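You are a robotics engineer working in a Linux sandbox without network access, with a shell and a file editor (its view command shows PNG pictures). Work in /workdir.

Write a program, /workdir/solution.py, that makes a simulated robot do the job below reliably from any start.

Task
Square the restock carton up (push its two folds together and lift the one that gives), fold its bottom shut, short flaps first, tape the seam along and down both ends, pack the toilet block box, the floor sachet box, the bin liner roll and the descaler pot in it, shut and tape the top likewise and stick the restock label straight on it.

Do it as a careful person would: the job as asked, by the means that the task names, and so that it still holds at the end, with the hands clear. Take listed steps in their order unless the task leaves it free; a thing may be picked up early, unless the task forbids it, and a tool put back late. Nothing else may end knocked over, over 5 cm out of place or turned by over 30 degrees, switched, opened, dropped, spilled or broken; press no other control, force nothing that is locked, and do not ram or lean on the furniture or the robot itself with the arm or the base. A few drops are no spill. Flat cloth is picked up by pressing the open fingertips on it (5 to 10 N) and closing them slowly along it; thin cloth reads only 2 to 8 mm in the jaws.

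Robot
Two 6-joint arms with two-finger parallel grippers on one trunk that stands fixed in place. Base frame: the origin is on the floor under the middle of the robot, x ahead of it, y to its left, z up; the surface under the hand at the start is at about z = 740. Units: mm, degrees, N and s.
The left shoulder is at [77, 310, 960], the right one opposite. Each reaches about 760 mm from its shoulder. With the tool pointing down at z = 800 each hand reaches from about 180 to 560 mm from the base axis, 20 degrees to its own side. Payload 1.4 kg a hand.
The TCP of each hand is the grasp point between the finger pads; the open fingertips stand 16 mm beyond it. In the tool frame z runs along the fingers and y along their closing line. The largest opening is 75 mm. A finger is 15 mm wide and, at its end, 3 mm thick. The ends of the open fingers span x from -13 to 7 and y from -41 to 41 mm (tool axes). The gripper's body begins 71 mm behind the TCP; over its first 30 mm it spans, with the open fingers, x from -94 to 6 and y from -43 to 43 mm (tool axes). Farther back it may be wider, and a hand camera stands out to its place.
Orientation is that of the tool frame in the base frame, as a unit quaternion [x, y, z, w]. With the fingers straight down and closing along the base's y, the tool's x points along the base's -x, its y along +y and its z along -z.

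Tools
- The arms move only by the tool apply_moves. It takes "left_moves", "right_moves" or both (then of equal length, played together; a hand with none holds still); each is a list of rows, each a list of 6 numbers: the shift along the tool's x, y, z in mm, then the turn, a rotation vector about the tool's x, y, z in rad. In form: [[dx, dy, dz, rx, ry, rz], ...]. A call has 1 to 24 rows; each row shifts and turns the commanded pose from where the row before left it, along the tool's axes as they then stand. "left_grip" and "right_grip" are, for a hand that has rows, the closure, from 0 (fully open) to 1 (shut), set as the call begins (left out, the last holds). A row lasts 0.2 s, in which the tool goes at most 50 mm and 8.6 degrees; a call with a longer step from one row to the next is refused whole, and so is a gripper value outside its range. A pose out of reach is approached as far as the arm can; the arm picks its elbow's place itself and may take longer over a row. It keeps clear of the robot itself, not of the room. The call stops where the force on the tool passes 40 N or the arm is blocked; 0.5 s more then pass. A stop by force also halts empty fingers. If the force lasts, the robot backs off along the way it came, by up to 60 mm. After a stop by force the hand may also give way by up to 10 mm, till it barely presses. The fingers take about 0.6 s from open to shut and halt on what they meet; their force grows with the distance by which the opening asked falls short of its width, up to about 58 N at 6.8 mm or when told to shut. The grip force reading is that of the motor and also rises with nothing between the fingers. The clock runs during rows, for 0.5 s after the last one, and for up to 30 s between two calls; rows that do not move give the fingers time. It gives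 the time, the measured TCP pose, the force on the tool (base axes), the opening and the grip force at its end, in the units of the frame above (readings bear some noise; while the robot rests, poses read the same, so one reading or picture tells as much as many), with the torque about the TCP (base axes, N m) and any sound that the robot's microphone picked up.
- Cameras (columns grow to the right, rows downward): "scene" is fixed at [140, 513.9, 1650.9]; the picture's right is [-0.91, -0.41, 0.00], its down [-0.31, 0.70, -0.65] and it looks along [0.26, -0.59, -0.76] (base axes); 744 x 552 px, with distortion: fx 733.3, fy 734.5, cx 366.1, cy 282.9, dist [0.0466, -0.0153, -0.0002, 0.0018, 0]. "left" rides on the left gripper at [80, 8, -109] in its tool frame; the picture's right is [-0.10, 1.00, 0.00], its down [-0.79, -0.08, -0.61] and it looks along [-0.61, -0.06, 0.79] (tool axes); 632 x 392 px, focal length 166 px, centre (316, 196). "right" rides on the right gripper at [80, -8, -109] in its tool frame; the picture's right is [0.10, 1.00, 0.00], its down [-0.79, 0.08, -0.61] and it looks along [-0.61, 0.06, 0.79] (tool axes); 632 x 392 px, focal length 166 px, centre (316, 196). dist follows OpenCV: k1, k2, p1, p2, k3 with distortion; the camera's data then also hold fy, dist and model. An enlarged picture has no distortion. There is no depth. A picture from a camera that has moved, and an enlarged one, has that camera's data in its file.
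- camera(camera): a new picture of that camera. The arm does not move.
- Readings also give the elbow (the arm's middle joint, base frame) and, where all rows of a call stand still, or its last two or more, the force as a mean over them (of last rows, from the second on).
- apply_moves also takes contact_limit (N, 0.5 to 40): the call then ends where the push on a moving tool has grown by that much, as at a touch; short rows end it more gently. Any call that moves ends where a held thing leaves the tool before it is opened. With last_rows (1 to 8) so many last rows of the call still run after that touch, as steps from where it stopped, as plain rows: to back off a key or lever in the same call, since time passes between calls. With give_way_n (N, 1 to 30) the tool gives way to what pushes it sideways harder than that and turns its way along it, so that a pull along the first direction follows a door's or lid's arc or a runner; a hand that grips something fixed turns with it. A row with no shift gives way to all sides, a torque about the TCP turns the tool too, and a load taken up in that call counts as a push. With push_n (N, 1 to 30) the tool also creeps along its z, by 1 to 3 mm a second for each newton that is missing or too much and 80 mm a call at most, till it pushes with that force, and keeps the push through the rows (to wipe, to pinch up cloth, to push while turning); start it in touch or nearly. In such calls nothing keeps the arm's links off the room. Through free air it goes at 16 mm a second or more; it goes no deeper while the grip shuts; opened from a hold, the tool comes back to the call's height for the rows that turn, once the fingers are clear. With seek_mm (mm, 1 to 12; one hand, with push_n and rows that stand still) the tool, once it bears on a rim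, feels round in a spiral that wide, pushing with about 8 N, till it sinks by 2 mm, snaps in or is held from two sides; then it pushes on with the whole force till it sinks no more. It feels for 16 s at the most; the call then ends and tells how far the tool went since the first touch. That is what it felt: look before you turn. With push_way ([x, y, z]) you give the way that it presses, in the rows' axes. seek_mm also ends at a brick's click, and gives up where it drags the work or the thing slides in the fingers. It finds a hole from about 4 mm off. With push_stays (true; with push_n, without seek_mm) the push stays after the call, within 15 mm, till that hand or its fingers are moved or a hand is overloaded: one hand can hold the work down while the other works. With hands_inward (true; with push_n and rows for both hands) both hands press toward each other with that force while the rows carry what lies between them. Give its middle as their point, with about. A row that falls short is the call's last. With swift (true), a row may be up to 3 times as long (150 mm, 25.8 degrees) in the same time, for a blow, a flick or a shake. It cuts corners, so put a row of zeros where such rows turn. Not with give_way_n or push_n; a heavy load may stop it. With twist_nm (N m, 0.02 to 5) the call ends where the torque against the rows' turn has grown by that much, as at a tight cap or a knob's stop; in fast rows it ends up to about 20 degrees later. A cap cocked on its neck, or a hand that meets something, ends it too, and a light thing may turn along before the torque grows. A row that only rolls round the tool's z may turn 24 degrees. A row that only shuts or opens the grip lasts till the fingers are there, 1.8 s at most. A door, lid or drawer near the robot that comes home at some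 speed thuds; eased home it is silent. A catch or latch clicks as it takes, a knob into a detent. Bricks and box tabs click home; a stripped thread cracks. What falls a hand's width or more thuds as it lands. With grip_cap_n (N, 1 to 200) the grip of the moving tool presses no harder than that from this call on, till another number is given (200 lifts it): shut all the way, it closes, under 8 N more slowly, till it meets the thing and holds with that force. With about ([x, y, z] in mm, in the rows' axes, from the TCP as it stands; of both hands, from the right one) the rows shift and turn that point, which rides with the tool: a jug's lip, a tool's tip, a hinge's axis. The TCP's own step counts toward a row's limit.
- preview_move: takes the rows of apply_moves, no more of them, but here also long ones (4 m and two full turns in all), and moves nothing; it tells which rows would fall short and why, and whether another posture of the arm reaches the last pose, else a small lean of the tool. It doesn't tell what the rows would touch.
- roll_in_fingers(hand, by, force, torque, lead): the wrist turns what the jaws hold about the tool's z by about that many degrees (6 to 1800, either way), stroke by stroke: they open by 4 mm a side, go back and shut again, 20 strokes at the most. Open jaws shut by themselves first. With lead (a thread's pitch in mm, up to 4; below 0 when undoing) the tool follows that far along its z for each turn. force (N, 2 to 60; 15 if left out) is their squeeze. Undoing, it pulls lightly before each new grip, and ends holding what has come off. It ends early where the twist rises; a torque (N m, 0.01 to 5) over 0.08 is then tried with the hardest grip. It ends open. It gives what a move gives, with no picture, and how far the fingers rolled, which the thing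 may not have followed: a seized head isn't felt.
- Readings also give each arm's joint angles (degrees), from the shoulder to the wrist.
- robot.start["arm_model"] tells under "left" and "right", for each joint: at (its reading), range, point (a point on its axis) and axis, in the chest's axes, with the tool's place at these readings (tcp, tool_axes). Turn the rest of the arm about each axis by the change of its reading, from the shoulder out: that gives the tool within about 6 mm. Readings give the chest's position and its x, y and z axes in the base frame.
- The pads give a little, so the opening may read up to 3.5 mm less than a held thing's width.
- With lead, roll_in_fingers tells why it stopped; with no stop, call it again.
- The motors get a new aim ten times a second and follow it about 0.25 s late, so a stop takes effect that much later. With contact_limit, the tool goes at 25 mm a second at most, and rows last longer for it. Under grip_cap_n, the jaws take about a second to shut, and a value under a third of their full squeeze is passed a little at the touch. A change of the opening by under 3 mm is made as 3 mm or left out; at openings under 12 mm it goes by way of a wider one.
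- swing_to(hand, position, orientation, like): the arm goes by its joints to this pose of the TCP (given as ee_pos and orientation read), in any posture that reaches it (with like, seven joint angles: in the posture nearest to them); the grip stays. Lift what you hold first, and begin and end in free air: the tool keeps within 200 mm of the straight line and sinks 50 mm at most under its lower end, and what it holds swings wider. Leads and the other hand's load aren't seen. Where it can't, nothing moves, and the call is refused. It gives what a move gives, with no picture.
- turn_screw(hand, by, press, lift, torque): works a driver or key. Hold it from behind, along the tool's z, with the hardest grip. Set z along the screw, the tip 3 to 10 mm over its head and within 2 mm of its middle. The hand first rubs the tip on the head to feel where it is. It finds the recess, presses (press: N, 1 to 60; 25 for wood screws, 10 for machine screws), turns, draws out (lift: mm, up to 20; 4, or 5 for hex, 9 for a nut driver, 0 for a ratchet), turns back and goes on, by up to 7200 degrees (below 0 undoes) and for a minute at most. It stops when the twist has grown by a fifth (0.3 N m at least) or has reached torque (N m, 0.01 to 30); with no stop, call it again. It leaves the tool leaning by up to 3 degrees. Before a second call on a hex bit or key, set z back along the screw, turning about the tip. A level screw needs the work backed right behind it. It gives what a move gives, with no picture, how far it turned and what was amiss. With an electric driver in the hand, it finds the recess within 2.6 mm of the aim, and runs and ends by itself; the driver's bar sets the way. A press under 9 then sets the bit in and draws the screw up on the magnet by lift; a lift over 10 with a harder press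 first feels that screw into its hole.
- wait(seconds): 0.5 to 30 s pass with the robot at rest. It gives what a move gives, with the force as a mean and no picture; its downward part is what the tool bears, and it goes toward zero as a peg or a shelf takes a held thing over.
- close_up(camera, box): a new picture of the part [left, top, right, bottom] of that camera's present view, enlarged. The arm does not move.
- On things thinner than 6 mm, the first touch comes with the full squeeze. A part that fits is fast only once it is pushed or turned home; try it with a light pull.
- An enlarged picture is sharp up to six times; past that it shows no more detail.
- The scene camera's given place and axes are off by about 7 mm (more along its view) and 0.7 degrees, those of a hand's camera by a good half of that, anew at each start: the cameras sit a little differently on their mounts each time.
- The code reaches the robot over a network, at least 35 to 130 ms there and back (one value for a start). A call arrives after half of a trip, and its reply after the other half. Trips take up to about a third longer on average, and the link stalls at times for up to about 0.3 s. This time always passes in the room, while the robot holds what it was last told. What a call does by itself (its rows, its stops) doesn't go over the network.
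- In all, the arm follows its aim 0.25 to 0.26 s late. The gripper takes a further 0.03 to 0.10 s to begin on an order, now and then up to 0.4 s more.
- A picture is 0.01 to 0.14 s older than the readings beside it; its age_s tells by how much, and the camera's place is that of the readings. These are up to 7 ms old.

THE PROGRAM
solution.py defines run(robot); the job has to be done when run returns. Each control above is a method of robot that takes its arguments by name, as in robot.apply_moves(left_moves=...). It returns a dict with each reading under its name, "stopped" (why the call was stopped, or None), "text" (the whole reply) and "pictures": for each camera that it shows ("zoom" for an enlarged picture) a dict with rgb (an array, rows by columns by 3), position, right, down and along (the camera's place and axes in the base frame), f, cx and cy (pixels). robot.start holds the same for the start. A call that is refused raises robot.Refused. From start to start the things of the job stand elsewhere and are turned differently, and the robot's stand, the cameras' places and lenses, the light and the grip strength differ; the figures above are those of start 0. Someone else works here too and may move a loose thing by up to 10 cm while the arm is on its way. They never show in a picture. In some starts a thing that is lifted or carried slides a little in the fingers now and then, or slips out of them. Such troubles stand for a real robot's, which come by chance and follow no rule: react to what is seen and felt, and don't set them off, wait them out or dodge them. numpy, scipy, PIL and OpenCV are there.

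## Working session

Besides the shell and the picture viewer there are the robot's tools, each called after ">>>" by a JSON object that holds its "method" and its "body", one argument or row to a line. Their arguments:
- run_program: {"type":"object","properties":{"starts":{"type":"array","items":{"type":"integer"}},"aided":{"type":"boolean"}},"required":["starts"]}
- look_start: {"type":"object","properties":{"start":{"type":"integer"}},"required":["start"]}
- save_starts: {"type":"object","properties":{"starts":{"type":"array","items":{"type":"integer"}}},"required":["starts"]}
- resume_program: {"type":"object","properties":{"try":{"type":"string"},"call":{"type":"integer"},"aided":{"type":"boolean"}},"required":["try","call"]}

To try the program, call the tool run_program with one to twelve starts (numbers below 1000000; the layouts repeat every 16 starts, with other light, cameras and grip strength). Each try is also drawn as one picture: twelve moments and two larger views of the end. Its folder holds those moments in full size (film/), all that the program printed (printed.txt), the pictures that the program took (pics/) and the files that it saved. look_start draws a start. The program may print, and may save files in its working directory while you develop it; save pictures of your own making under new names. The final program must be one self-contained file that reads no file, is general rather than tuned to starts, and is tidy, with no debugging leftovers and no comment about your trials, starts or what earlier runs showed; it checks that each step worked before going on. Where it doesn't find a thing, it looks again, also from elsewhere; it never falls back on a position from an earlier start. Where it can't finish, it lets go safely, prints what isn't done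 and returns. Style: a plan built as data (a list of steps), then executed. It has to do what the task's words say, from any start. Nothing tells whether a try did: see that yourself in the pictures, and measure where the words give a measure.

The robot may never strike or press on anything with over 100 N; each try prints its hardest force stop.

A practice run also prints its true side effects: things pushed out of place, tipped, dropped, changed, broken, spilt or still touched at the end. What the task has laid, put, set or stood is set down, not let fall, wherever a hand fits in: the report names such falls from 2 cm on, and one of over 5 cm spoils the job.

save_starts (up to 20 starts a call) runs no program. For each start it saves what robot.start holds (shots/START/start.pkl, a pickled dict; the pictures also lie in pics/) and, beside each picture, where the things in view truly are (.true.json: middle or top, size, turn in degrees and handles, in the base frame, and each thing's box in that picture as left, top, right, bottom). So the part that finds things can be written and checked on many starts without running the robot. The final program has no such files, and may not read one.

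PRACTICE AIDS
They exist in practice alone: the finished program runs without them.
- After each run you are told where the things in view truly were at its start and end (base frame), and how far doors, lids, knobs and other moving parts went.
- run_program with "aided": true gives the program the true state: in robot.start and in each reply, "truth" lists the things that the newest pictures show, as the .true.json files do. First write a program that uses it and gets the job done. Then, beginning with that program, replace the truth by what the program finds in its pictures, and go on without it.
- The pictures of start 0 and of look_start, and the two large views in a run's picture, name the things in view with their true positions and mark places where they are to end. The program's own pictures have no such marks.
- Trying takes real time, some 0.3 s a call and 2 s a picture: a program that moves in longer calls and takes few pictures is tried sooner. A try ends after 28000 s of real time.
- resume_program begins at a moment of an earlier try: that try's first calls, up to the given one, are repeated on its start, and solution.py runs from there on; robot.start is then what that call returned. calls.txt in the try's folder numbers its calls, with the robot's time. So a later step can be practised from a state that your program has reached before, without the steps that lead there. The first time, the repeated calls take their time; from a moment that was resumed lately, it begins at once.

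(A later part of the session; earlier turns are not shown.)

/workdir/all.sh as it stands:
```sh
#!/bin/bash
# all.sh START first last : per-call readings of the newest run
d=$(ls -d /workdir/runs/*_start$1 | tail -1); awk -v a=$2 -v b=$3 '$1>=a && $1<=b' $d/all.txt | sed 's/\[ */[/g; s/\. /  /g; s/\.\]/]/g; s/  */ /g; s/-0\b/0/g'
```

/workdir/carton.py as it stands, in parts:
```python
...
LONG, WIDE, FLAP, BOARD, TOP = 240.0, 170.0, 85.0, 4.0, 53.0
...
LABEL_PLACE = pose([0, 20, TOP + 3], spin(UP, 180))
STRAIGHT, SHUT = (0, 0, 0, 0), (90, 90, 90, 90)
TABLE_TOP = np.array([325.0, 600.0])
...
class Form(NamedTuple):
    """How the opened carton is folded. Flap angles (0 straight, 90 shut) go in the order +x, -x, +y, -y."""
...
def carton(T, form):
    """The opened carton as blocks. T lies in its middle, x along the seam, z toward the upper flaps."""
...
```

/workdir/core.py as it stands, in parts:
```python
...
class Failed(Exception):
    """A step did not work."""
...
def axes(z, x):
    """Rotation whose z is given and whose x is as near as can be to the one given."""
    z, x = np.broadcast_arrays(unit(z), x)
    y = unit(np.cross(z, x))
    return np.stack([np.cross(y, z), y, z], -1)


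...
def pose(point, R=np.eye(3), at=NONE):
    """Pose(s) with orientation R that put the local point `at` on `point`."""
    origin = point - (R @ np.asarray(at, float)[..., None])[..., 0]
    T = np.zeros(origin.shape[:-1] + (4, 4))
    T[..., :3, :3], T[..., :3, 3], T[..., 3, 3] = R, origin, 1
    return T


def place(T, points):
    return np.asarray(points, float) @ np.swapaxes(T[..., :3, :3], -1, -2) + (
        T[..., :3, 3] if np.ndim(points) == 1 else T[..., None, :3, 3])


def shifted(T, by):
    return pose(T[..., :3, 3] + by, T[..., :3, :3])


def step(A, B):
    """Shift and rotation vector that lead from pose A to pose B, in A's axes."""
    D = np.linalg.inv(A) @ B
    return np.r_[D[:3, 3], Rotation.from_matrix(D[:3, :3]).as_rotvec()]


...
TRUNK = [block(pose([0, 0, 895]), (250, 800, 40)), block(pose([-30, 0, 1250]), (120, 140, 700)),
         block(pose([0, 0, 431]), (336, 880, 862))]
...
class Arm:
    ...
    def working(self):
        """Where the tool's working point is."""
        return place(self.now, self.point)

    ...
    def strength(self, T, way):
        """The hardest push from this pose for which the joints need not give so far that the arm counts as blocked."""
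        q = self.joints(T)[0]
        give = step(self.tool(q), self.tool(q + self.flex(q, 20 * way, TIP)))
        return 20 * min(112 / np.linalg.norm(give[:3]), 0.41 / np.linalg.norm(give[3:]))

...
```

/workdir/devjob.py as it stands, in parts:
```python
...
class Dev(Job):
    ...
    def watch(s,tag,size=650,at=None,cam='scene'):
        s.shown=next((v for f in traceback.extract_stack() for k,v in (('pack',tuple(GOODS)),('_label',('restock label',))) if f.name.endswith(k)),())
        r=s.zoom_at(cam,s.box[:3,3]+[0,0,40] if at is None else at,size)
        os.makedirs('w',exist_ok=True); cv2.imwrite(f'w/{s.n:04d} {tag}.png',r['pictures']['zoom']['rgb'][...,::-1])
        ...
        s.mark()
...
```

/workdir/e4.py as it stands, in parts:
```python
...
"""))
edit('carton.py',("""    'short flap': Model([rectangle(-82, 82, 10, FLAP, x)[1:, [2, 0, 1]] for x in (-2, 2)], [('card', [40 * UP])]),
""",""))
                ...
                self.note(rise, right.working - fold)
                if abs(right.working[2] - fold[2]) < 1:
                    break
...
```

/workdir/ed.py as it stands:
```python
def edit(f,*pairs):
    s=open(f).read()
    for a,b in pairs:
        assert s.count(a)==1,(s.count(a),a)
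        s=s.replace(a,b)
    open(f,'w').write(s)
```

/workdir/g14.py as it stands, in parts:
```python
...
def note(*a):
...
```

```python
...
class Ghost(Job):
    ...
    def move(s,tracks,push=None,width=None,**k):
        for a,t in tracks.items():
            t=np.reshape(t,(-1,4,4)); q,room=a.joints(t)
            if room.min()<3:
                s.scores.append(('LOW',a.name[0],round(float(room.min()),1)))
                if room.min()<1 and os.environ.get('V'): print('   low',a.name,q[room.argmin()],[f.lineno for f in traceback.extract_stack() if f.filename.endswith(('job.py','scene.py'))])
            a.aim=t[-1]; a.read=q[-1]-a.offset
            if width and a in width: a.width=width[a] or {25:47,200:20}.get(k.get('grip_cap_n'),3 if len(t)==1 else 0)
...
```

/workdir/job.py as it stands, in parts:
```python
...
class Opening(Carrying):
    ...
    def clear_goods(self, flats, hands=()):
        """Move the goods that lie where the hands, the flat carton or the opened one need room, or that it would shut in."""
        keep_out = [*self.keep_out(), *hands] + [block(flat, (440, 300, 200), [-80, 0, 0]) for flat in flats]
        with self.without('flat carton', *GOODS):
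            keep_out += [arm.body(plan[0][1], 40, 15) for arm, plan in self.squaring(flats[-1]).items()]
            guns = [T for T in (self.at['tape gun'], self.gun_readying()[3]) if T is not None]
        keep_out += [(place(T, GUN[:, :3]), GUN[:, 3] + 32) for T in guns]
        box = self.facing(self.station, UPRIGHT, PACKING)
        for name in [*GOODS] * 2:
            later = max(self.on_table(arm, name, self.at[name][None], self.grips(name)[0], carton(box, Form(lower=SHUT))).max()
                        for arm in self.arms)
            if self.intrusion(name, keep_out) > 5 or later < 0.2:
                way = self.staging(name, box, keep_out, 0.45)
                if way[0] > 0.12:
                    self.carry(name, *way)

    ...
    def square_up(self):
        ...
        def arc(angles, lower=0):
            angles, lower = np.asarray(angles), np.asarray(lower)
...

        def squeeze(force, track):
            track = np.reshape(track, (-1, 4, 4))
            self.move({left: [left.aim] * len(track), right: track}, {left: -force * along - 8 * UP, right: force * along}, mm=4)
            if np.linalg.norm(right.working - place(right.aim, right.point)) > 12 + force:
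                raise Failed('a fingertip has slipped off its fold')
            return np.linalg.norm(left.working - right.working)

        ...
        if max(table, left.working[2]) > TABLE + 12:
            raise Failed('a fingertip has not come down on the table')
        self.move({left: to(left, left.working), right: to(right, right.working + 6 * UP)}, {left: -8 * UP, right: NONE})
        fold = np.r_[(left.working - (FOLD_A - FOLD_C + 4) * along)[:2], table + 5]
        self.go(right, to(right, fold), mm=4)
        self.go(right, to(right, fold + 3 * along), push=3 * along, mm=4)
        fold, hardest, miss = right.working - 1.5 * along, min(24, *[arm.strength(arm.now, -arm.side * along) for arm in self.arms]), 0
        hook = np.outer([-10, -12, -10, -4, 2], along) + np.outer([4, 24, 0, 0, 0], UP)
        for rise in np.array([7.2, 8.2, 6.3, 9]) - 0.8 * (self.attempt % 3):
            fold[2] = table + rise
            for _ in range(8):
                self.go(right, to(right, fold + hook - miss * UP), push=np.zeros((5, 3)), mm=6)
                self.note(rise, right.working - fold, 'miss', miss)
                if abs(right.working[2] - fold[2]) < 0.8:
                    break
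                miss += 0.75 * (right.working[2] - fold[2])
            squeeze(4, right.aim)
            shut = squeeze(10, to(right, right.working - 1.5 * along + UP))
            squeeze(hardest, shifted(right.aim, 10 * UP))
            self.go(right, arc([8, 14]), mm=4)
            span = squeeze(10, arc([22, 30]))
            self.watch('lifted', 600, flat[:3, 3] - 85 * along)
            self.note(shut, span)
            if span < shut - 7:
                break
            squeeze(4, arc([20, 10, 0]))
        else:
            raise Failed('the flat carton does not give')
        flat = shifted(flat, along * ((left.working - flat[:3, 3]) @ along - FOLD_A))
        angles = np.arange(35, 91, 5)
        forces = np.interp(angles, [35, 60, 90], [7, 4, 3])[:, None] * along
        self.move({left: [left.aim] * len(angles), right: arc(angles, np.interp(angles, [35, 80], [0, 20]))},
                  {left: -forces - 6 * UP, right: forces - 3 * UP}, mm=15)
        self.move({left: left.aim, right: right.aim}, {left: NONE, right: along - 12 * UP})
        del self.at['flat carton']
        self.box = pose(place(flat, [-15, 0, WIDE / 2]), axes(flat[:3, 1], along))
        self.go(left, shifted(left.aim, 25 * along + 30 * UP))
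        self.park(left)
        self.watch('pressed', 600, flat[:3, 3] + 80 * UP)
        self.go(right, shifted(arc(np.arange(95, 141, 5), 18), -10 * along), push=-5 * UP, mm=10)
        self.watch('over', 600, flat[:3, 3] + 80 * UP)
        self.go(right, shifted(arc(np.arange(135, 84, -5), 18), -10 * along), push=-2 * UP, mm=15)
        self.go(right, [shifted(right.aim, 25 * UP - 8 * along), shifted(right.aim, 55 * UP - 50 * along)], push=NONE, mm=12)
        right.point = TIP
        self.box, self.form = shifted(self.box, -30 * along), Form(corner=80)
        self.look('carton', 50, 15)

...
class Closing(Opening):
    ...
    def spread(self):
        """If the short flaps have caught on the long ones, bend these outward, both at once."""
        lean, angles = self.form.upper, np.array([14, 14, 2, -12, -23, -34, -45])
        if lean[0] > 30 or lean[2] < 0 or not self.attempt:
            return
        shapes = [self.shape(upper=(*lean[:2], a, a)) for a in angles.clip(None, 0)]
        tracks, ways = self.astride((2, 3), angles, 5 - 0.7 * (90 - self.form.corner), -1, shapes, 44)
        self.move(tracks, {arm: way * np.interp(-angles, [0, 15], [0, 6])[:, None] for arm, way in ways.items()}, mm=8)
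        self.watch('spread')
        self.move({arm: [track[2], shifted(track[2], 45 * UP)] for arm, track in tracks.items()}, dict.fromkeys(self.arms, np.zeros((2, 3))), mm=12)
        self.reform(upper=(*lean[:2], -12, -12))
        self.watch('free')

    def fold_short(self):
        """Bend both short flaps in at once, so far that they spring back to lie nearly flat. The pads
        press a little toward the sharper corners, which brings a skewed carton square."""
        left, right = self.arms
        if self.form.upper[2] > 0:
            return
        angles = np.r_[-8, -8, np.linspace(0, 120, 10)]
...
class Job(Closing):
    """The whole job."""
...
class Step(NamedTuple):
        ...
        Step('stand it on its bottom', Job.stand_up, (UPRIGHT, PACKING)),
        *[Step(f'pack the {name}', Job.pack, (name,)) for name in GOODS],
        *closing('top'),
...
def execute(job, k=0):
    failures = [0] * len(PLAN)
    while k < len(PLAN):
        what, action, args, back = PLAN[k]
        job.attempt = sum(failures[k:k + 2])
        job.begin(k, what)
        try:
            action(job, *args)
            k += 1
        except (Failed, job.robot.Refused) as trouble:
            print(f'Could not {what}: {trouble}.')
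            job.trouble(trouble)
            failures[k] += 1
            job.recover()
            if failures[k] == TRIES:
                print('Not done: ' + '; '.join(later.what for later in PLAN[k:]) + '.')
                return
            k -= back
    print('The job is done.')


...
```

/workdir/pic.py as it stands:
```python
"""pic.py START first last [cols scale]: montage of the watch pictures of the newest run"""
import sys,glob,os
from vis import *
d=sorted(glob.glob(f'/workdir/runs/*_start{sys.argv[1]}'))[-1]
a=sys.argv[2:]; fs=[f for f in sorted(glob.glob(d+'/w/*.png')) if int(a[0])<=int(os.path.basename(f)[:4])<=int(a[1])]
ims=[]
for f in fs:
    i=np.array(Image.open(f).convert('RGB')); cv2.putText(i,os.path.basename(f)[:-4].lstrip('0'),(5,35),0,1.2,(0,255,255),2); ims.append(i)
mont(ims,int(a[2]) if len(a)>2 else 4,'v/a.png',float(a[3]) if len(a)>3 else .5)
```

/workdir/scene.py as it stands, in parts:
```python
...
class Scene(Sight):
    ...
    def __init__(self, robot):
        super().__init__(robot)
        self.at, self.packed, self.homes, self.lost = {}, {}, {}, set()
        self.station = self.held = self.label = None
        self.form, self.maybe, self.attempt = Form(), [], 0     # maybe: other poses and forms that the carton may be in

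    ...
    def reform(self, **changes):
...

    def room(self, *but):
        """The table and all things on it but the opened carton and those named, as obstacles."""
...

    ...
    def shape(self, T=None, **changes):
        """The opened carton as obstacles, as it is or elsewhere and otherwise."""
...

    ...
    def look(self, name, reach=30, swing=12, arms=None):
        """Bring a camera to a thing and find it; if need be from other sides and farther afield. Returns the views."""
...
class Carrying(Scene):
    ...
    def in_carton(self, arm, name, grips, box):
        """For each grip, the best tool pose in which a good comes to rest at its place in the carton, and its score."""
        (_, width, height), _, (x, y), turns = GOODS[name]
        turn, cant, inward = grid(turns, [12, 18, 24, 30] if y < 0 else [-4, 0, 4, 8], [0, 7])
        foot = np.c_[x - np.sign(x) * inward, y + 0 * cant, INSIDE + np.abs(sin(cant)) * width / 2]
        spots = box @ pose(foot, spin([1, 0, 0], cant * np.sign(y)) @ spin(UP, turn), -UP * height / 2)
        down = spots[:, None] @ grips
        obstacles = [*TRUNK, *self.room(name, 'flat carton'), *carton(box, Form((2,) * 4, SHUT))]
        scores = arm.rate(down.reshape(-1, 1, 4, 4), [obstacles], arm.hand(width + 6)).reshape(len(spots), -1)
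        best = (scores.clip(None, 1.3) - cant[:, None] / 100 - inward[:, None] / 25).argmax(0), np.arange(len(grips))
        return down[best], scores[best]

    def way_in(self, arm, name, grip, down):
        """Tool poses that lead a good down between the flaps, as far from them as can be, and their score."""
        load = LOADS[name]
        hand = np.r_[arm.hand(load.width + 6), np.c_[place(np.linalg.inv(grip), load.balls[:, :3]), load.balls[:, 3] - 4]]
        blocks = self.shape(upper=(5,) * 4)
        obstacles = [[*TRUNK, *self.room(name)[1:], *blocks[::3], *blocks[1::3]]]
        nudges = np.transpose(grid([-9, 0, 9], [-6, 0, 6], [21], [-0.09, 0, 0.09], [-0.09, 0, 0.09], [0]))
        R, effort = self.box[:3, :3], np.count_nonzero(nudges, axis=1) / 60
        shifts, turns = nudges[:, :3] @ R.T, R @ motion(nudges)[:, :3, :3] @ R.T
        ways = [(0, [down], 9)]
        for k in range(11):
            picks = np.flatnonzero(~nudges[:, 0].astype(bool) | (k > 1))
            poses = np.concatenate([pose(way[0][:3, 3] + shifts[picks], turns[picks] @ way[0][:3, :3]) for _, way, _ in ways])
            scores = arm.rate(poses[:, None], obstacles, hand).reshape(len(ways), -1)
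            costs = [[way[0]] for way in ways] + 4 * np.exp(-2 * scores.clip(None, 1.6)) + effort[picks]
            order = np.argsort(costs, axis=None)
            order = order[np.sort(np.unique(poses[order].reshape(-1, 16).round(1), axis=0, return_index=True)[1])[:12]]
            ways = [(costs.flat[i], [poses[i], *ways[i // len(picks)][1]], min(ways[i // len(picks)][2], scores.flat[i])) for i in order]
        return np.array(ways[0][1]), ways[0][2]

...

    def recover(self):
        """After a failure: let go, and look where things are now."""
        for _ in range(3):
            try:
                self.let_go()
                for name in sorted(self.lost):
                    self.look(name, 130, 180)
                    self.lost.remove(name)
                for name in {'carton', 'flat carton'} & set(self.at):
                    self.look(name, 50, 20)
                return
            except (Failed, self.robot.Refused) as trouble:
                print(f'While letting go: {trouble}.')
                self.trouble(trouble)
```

```bash
cd /workdir; ./all.sh 1 56 61; echo; ./all.sh 1 83 96; echo; ./all.sh 5 80 86;  python3 pic.py 1 85 100 4 .45
```

```text
56 104.0 | l [483 88 745] e[-1 -1 -1] P[0 0 -8] F[3 -1 4] w0 q[13 46 114 -13 59 42] | r [582 -307 751] e[-2 -3 -6] P[0 0 0] F[6 -3 -3] w40 q[-10 58 74 31 53 -11]
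57 107.4 | l [483 88 745] e[-1 -1 -1] P[0 0 -8] F[3 -1 4] w0 q[13 46 114 -13 59 42] | r [583 -309 754] e[-1 -5 -4] P[0 0 0] F[11 -4 -3] w40 q[-10 57 75 30 53 -11]
58 108.2 | l [483 87 746] e[-1 -2 0] P[1 -4 -8] F[3 4 4] w0 q[13 46 114 -13 58 42] | r [583 -306 754] e[-2 -2 -4] P[-1 4 0] F[1 -5 -2] w40 q[-10 57 75 30 53 -10]
59 109.2 | l [482 85 747] e[-2 -4 2] P[3 -10 -8] F[2 7 4] w0 q[14 46 114 -14 58 42] | r [580 -304 753] e[-3 4 -2] P[-3 10 0] F[5 -7 -1] w41 q[-10 57 75 31 53 -11]
60 111.3 | l [482 86 748] e[0 0 0] P[0 0 0] F[-1 2 0] w0 q[13 46 114 -14 58 42] | r [584 -308 757] e[0 0 0] P[0 0 0] F[0 -1 1] w40 q[-10 56 75 31 55 -12]

83 153.5 | l [490 99 745] e[0 1 -1] P[0 0 -8] F[2 0 6] w0 q[11 49 105 -1 55 35] | r [580 -297 750] e[-1 -3 -4] P[0 0 0] F[10 -3 -3] w40 q[-9 60 68 38 56 -11]
84 157.3 | l [490 99 745] e[0 1 -1] P[0 0 -8] F[2 0 6] w0 q[11 49 106 -1 55 36] | r [580 -298 751] e[-1 -4 -4] P[0 0 0] F[7 -3 -2] w40 q[-9 60 68 38 56 -11]
85 158.2 | l [490 98 745] e[0 -1 0] P[1 -4 -8] F[3 4 5] w0 q[11 49 105 -1 55 36] | r [579 -295 751] e[-2 -1 -5] P[-1 4 0] F[-6 -4 1] w40 q[-8 60 69 38 55 -11]
86 159.2 | l [489 96 746] e[0 -3 1] P[2 -10 -8] F[-2 8 4] w0 q[11 49 106 -1 55 36] | r [576 -293 750] e[-3 4 -1] P[-2 10 0] F[4 -7 0] w41 q[-8 60 69 38 55 -11]
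87 160.6 | l [491 93 748] e[1 -5 2] P[5 -20 -8] F[1 16 4] w0 q[12 49 105 -2 55 36] | r [573 -288 754] e[-6 9 -7] P[-5 20 0] F[4 -16 -2] w41 q[-8 59 69 40 55 -11]
88 163.0 | l [491 93 748] e[1 -5 2] P[5 -20 -8] F[-3 16 4] w0 q[12 49 105 -2 55 36] | r [577 -285 791] e[-3 7 -3] P[-5 20 0] F[4 -17 -1] w41 q[-7 56 66 45 55 -11]
89 166.0 | l [490 95 746] e[0 -3 0] P[2 -10 -8] F[-4 8 5] w0 q[11 49 105 -1 55 35] | r [577 -266 844] e[1 8 7] P[-2 10 0] F[5 -9 1] w41 q[-6 50 65 49 54 -7]
91 170.3 | l [490 98 746] e[0 -1 0] P[1 -3 -6] F[1 3 6] w0 q[11 49 105 -1 55 36] | r [578 -177 942] e[34 -39 39] P[-1 3 -3] F[2 -14 11] w40 q[7 34 73 41 65 9]
92 172.2 | l [491 104 747] e[1 5 1] P[0 0 0] F[0 4 1] w0 q[10 48 105 0 55 35] | r [577 -181 926] e[34 -42 23] P[0 1 -12] F[0 -14 14] w42 q[6 35 74 40 65 9]
93 173.7 | l [470 139 753] e[-14 16 -23] P[0 0 0] F[3 4 -6] w0 q[7 45 108 7 56 30] | r [564 -160 907] e[21 -22 3] P[0 1 -12] F[2 -8 8] w41 q[8 37 75 40 62 12]
94 178.3 | l [308 454 992] e[4 2 4] P[0 0 0] F[3 1 0] w0 q[-33 -6 106 65 87 -13] | r [549 -138 898] e[5 1 -5] P[0 1 -12] F[1 -3 7] w41 q[10 38 75 41 61 13]
96 182.9 | l [308 454 992] e[4 2 4] P[0 0 0] F[3 1 1] w0 q[-33 -6 106 65 87 -13] | r [513 -6 862] e[-2 14 18] P[0 0 -5] F[4 -3 8] w41 q[25 41 82 23 61 28]

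80 167.3 | l [489 71 744] e[0 2 -1] P[0 0 -8] F[2 0 7] w0 q[14 67 62 44 45 -6] | r [280 -289 753] e[-5 0 -2] P[0 0 0] F[-5 -1 2] w40 q[-15 26 135 25 65 11]
81 168.1 | l [487 67 746] e[-2 -2 0] P[-2 -3 -8] F[6 2 4] w0 q[14 68 61 44 45 -6] | r [281 -288 753] e[-3 1 -2] P[2 3 0] F[-7 -4 2] w40 q[-15 26 134 24 65 11]
82 169.1 | l [485 65 746] e[-4 -3 0] P[-5 -9 -8] F[8 8 7] w0 q[14 67 62 44 44 -6] | r [282 -287 753] e[2 2 -1] P[5 9 0] F[-2 -8 -2] w40 q[-15 25 135 23 64 12]
83 170.6 | l [481 61 747] e[-7 -7 1] P[-12 -20 -8] F[4 18 7] w0 q[15 68 62 45 44 -7] | r [288 -287 765] e[7 3 1] P[12 20 0] F[-9 -16 -3] w42 q[-15 22 135 25 64 12]
84 173.0 | l [481 61 747] e[-8 -7 1] P[-12 -20 -8] F[8 18 6] w0 q[15 67 62 45 44 -6] | r [298 -285 799] e[13 2 5] P[12 20 0] F[-9 -17 1] w41 q[-14 17 131 33 64 13]
85 175.9 | l [479 66 746] e[-9 -2 0] P[-5 -9 -8] F[3 6 7] w0 q[14 68 61 46 45 -7] | r [307 -270 842] e[12 1 3] P[5 9 0] F[-3 -7 -2] w40 q[-11 11 127 41 64 16]
```

View /workdir/v/a.png

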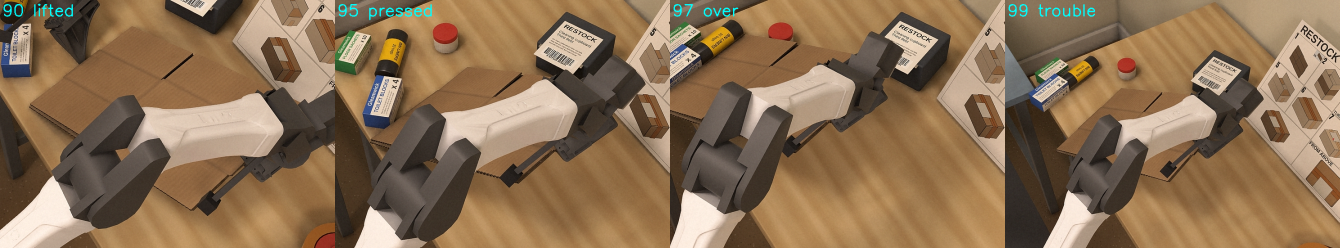

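```bash
cd /workdir; python3 - <<'E'
from ed import edit
edit('job.py',("""            if np.linalg.norm(right.working - place(right.aim, right.point)) > 12 + force:
                raise Failed('a fingertip has slipped off its fold')""","""            if (right.working - place(right.aim, right.point)) @ along > 12 + force:
                self.slips += 1
                raise Failed('a fingertip has slipped off its fold')"""),
("np.array([7.2, 8.2, 6.3, 9]) - 0.8 * (self.attempt % 3):","np.array([7.5, 8.5, 6.5, 9.2]) - 0.8 * (self.slips % 3):"),
("if abs(right.working[2] - fold[2]) < 0.8:","if abs(right.working[2] - fold[2]) < 1:"),("miss += 0.75 *","miss += 0.7 *"),
("""            span = squeeze(10, arc([22, 30]))
            self.watch('lifted', 600, flat[:3, 3] - 85 * along)
            self.note(shut, span)
            if span < shut - 7:
                break
            squeeze(4, arc([20, 10, 0]))
""","""            squeeze(10, arc([22, 30]))
            span = squeeze(6, arc([37, 44, 50], [1, 4, 7]))
            self.watch('lifted', 600, flat[:3, 3] - 85 * along)
            self.note(shut, span)
            if span < shut - 29:
                break
            squeeze(4, arc([40, 30, 20, 10, 0]))
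"""),("angles = np.arange(35, 91, 5)","angles = np.arange(55, 91, 5)"),
("""        del self.at['flat carton']
        self.box = pose(place(flat, [-15""","""        if np.linalg.norm(right.working - place(right.aim, right.point)) > 40:
            squeeze(3, arc(np.arange(80, -1, -10)))
            raise Failed('the carton has not opened')
        self.flat = self.at.pop('flat carton')
        self.box = pose(place(flat, [-15"""),
("""        \"\"\"If the short flaps have caught on the long ones, bend these outward, both at once.\"\"\"""","""        \"\"\"Bend both long flaps outward at once, so that they are out of the way of the short ones and of the goods.\"\"\""""),
("if lean[0] > 30 or lean[2] < 0 or not self.attempt:","if lean[0] > 30 or lean[2] < 0 and not self.attempt:"),
("self.reform(upper=(*lean[:2], -12, -12))","self.reform(upper=(*lean[:2], SPREAD, SPREAD))"),
("""        self.watch('free')
        self.look('carton')

    def bend_near""","""        self.watch('free')
        before = self.box
        self.look('carton')
        if abs(step(before, self.box)[0]) > 32:
            self.maybe = [(self.box, self.form._replace(upper=(*pair, SPREAD, SPREAD))) for pair in ((0, 65), (65, 0))]
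            raise Failed('a short flap has pushed the carton away')

    def bend_near"""),
("""        *[Step(f'pack the {name}'""","""        Step('spread the long top flaps', Job.spread),
        *[Step(f'pack the {name}'"""))
edit('carton.py',("STRAIGHT, SHUT = (0, 0, 0, 0), (90, 90, 90, 90)","STRAIGHT, SHUT, SPREAD = (0, 0, 0, 0), (90, 90, 90, 90), -14"))
edit('core.py',("min(112 / np.linalg.norm(give[:3]), 0.41 /","min(105 / np.linalg.norm(give[:3]), 0.385 /"))
edit('scene.py',("self.station = self.held = self.label = None","self.station = self.held = self.label = self.flat = None"),
("self.form, self.maybe, self.attempt = Form(), [], 0 ","self.form, self.maybe, self.attempt, self.slips = Form(), [], 0, 0 "),
("*carton(box, Form((2,) * 4, SHUT))]","*carton(box, Form((2, 2, SPREAD + 6, SPREAD + 6), SHUT))]"),
("""        blocks = self.shape(upper=(5,) * 4)
        obstacles = [[*TRUNK, *self.room(name)[1:], *blocks[::3], *blocks[1::3]]]""","""        blocks, wide = self.shape(upper=(5, 5, SPREAD + 8, SPREAD + 8)), self.shape(upper=(SPREAD - 5,) * 4)
        obstacles = [[*TRUNK, *self.room(name)[1:], *blocks[::3], *blocks[1::3], *wide[7::3]]]"""),
("carton(box, Form(lower=SHUT))","carton(box, Form((0, 0, SPREAD, SPREAD), SHUT))"),
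("""                for name in {'carton', 'flat carton'} & set(self.at):
                    self.look(name, 50, 20)
                return
""","""                self.find_carton()
                return
"""),
("""    def recover(self):""","""    def find_carton(self):
        \"\"\"Look for the carton; until its flaps hold it square, it may have fallen flat again.\"\"\"
        try:
            for name in {'carton', 'flat carton'} & set(self.at):
                self.look(name, 50, 20)
        except Failed:
            if 'carton' not in self.at or self.form.corner == 90:
                raise
            box, self.at['flat carton'] = self.at.pop('carton'), self.flat
            try:
                self.look('flat carton', 200, 60)
            except Failed:
                self.box, self.flat = box, self.at.pop('flat carton')
                raise
            self.form = Form()

    def recover(self):"""))
edit('job.py',("carton(box, Form(lower=SHUT))).max()","carton(box, Form((0, 0, SPREAD, SPREAD), SHUT))).max()"),
("""        self.flat = self.at.pop('flat carton')
        self.box = pose(place(flat, [-15, 0, WIDE / 2]), axes(flat[:3, 1], along))""","""        self.flat, self.form = self.at.pop('flat carton'), Form(corner=80)
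        self.box = pose(place(flat, [-15, 0, WIDE / 2]), axes(flat[:3, 1], along))"""),
("self.box, self.form = shifted(self.box, -30 * along), Form(corner=80)","self.box = shifted(self.box, -30 * along)"),
("""            k -= back
""","""            k = k - back if 'carton' in job.at else min(k, 1)
"""))
E
sed -n '/^def execute/,/^def run/p' job.py; grep -n "Step('square" -B3 -A3 job.py; grep -n "def shape" -A4 scene.py; grep -n "attempt" *.py | grep -v -e "^g" -e "_v[0-9]"
```

```text
def execute(job, k=0):
    failures = [0] * len(PLAN)
    while k < len(PLAN):
        what, action, args, back = PLAN[k]
        job.attempt = sum(failures[k:k + 2])
        job.begin(k, what)
        try:
            action(job, *args)
            k += 1
        except (Failed, job.robot.Refused) as trouble:
            print(f'Could not {what}: {trouble}.')
            job.trouble(trouble)
            failures[k] += 1
            job.recover()
            if failures[k] == TRIES:
                print('Not done: ' + '; '.join(later.what for later in PLAN[k:]) + '.')
                return
            k = k - back if 'carton' in job.at else min(k, 1)
    print('The job is done.')


def run(robot):
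710-
711-PLAN = [Step('find the things', Job.take_stock),
712-        Step('make room for the carton', Job.make_room),
713:        Step('square the carton up', Job.square_up, back=1),
714-        Step('stand it bottom up', Job.stand_up, (ON_FLAPS, FOLDING)),
715-        *closing('bottom'),
716-        Step('lay the carton on its side', Job.turn_over),
43:    def shape(self, T=None, **changes):
44-        """The opened carton as obstacles, as it is or elsewhere and otherwise."""
45-        return carton(self.box if T is None else T, self.form._replace(**changes)) if 'carton' in self.at else []
46-
47-    def model(self, name, T, form):
e4.py:71:        for rise in np.array([7, 6, 8, 5, 8.8]) - self.attempt % 3:
e4.py:82:        for rise in np.array([7.2, 8.2, 6.3, 9]) - 0.8 * (self.attempt % 3):
job.py:151:        if self.attempt > 1:
job.py:383:        if lean[0] > 30 or lean[2] < 0 and not self.attempt:
job.py:734:        job.attempt = sum(failures[k:k + 2])
job_old.py:51:        for attempt in range(4):
scene.py:12:        self.form, self.maybe, self.attempt, self.slips = Form(), [], 0, 0     # maybe: other poses and forms that the carton may be in
solution.py:6:    j=load(robot,'064_start14',77); j.most=0; del PLAN[11:]; j.attempt=1; j.spread(); execute(j,6)
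```

```bash
cd /workdir; ls; wc -l core.py sight.py carton.py scene.py job.py devjob.py; cat gall.sh
```

```text
__pycache__
align.py
all.sh
b1.py
b2.py
b3.py
ba.py
c1.py
c2.py
c3.py
c4.py
carton.py
carton_v3.py
carve.py
chk.py
core.py
core_v1.py
core_v2.py
core_v3.py
d1.py
d10.py
d11.py
d12.py
d13.py
d14.py
d2.py
d3.py
d4.py
d5.py
d6.py
d7.py
d8.py
d9.py
dev.py
devjob.py
dry.py
dry0.py
e1.py
e2.py
e3.py
e4.py
e5.py
ed.py
fit1.py
fit2.py
g1.py
g10.py
g11.py
g12.py
g13.py
g14.py
g2.py
g3.py
g4.py
g5.py
g6.py
g7.py
g8.py
g9.py
g_a.txt
g_b.txt
gall.sh
geo.py
ghost.py
job.py
job_old.py
job_v1.py
job_v2.py
job_v3.py
job_v4.py
job_v5.py
kin.py
last.sh
lay.py
m1.py
m2.py
m3.py
ov.py
ov2.py
p1.py
p2.py
p3.py
p4.py
p5.py
p6.py
p7.py
p8.py
p9.py
pba.py
pic.py
pics
q1.py
q2.py
runs
scene.py
scene_v1.py
scene_v2.py
scene_v3.py
sfm.py
shots
sight.py
sight_v1.py
sol_full.py
solution.py
start0
sv
t1.py
t2.py
t3.py
v
vis.py
   421 core.py
   394 sight.py
   162 carton.py
   490 scene.py
   752 job.py
   113 devjob.py
  2332 total
#!/bin/bash
export OMP_NUM_THREADS=1; (python3 g6.py ${1:-99} 0 1 2 3 4 5 6 7 > v/g1.txt 2>&1 & python3 g6.py ${1:-99} 8 9 10 11 12 13 14 15 > v/g2.txt 2>&1; wait); cat v/g1.txt v/g2.txt | sed -E 's/\[(8|18|20)\] bend:l0\.[0-9]+ //g; s/carr:/c/g; s/pack:/p/g; s/\[27\].* ([0-9]+s)/\1/'; date
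```

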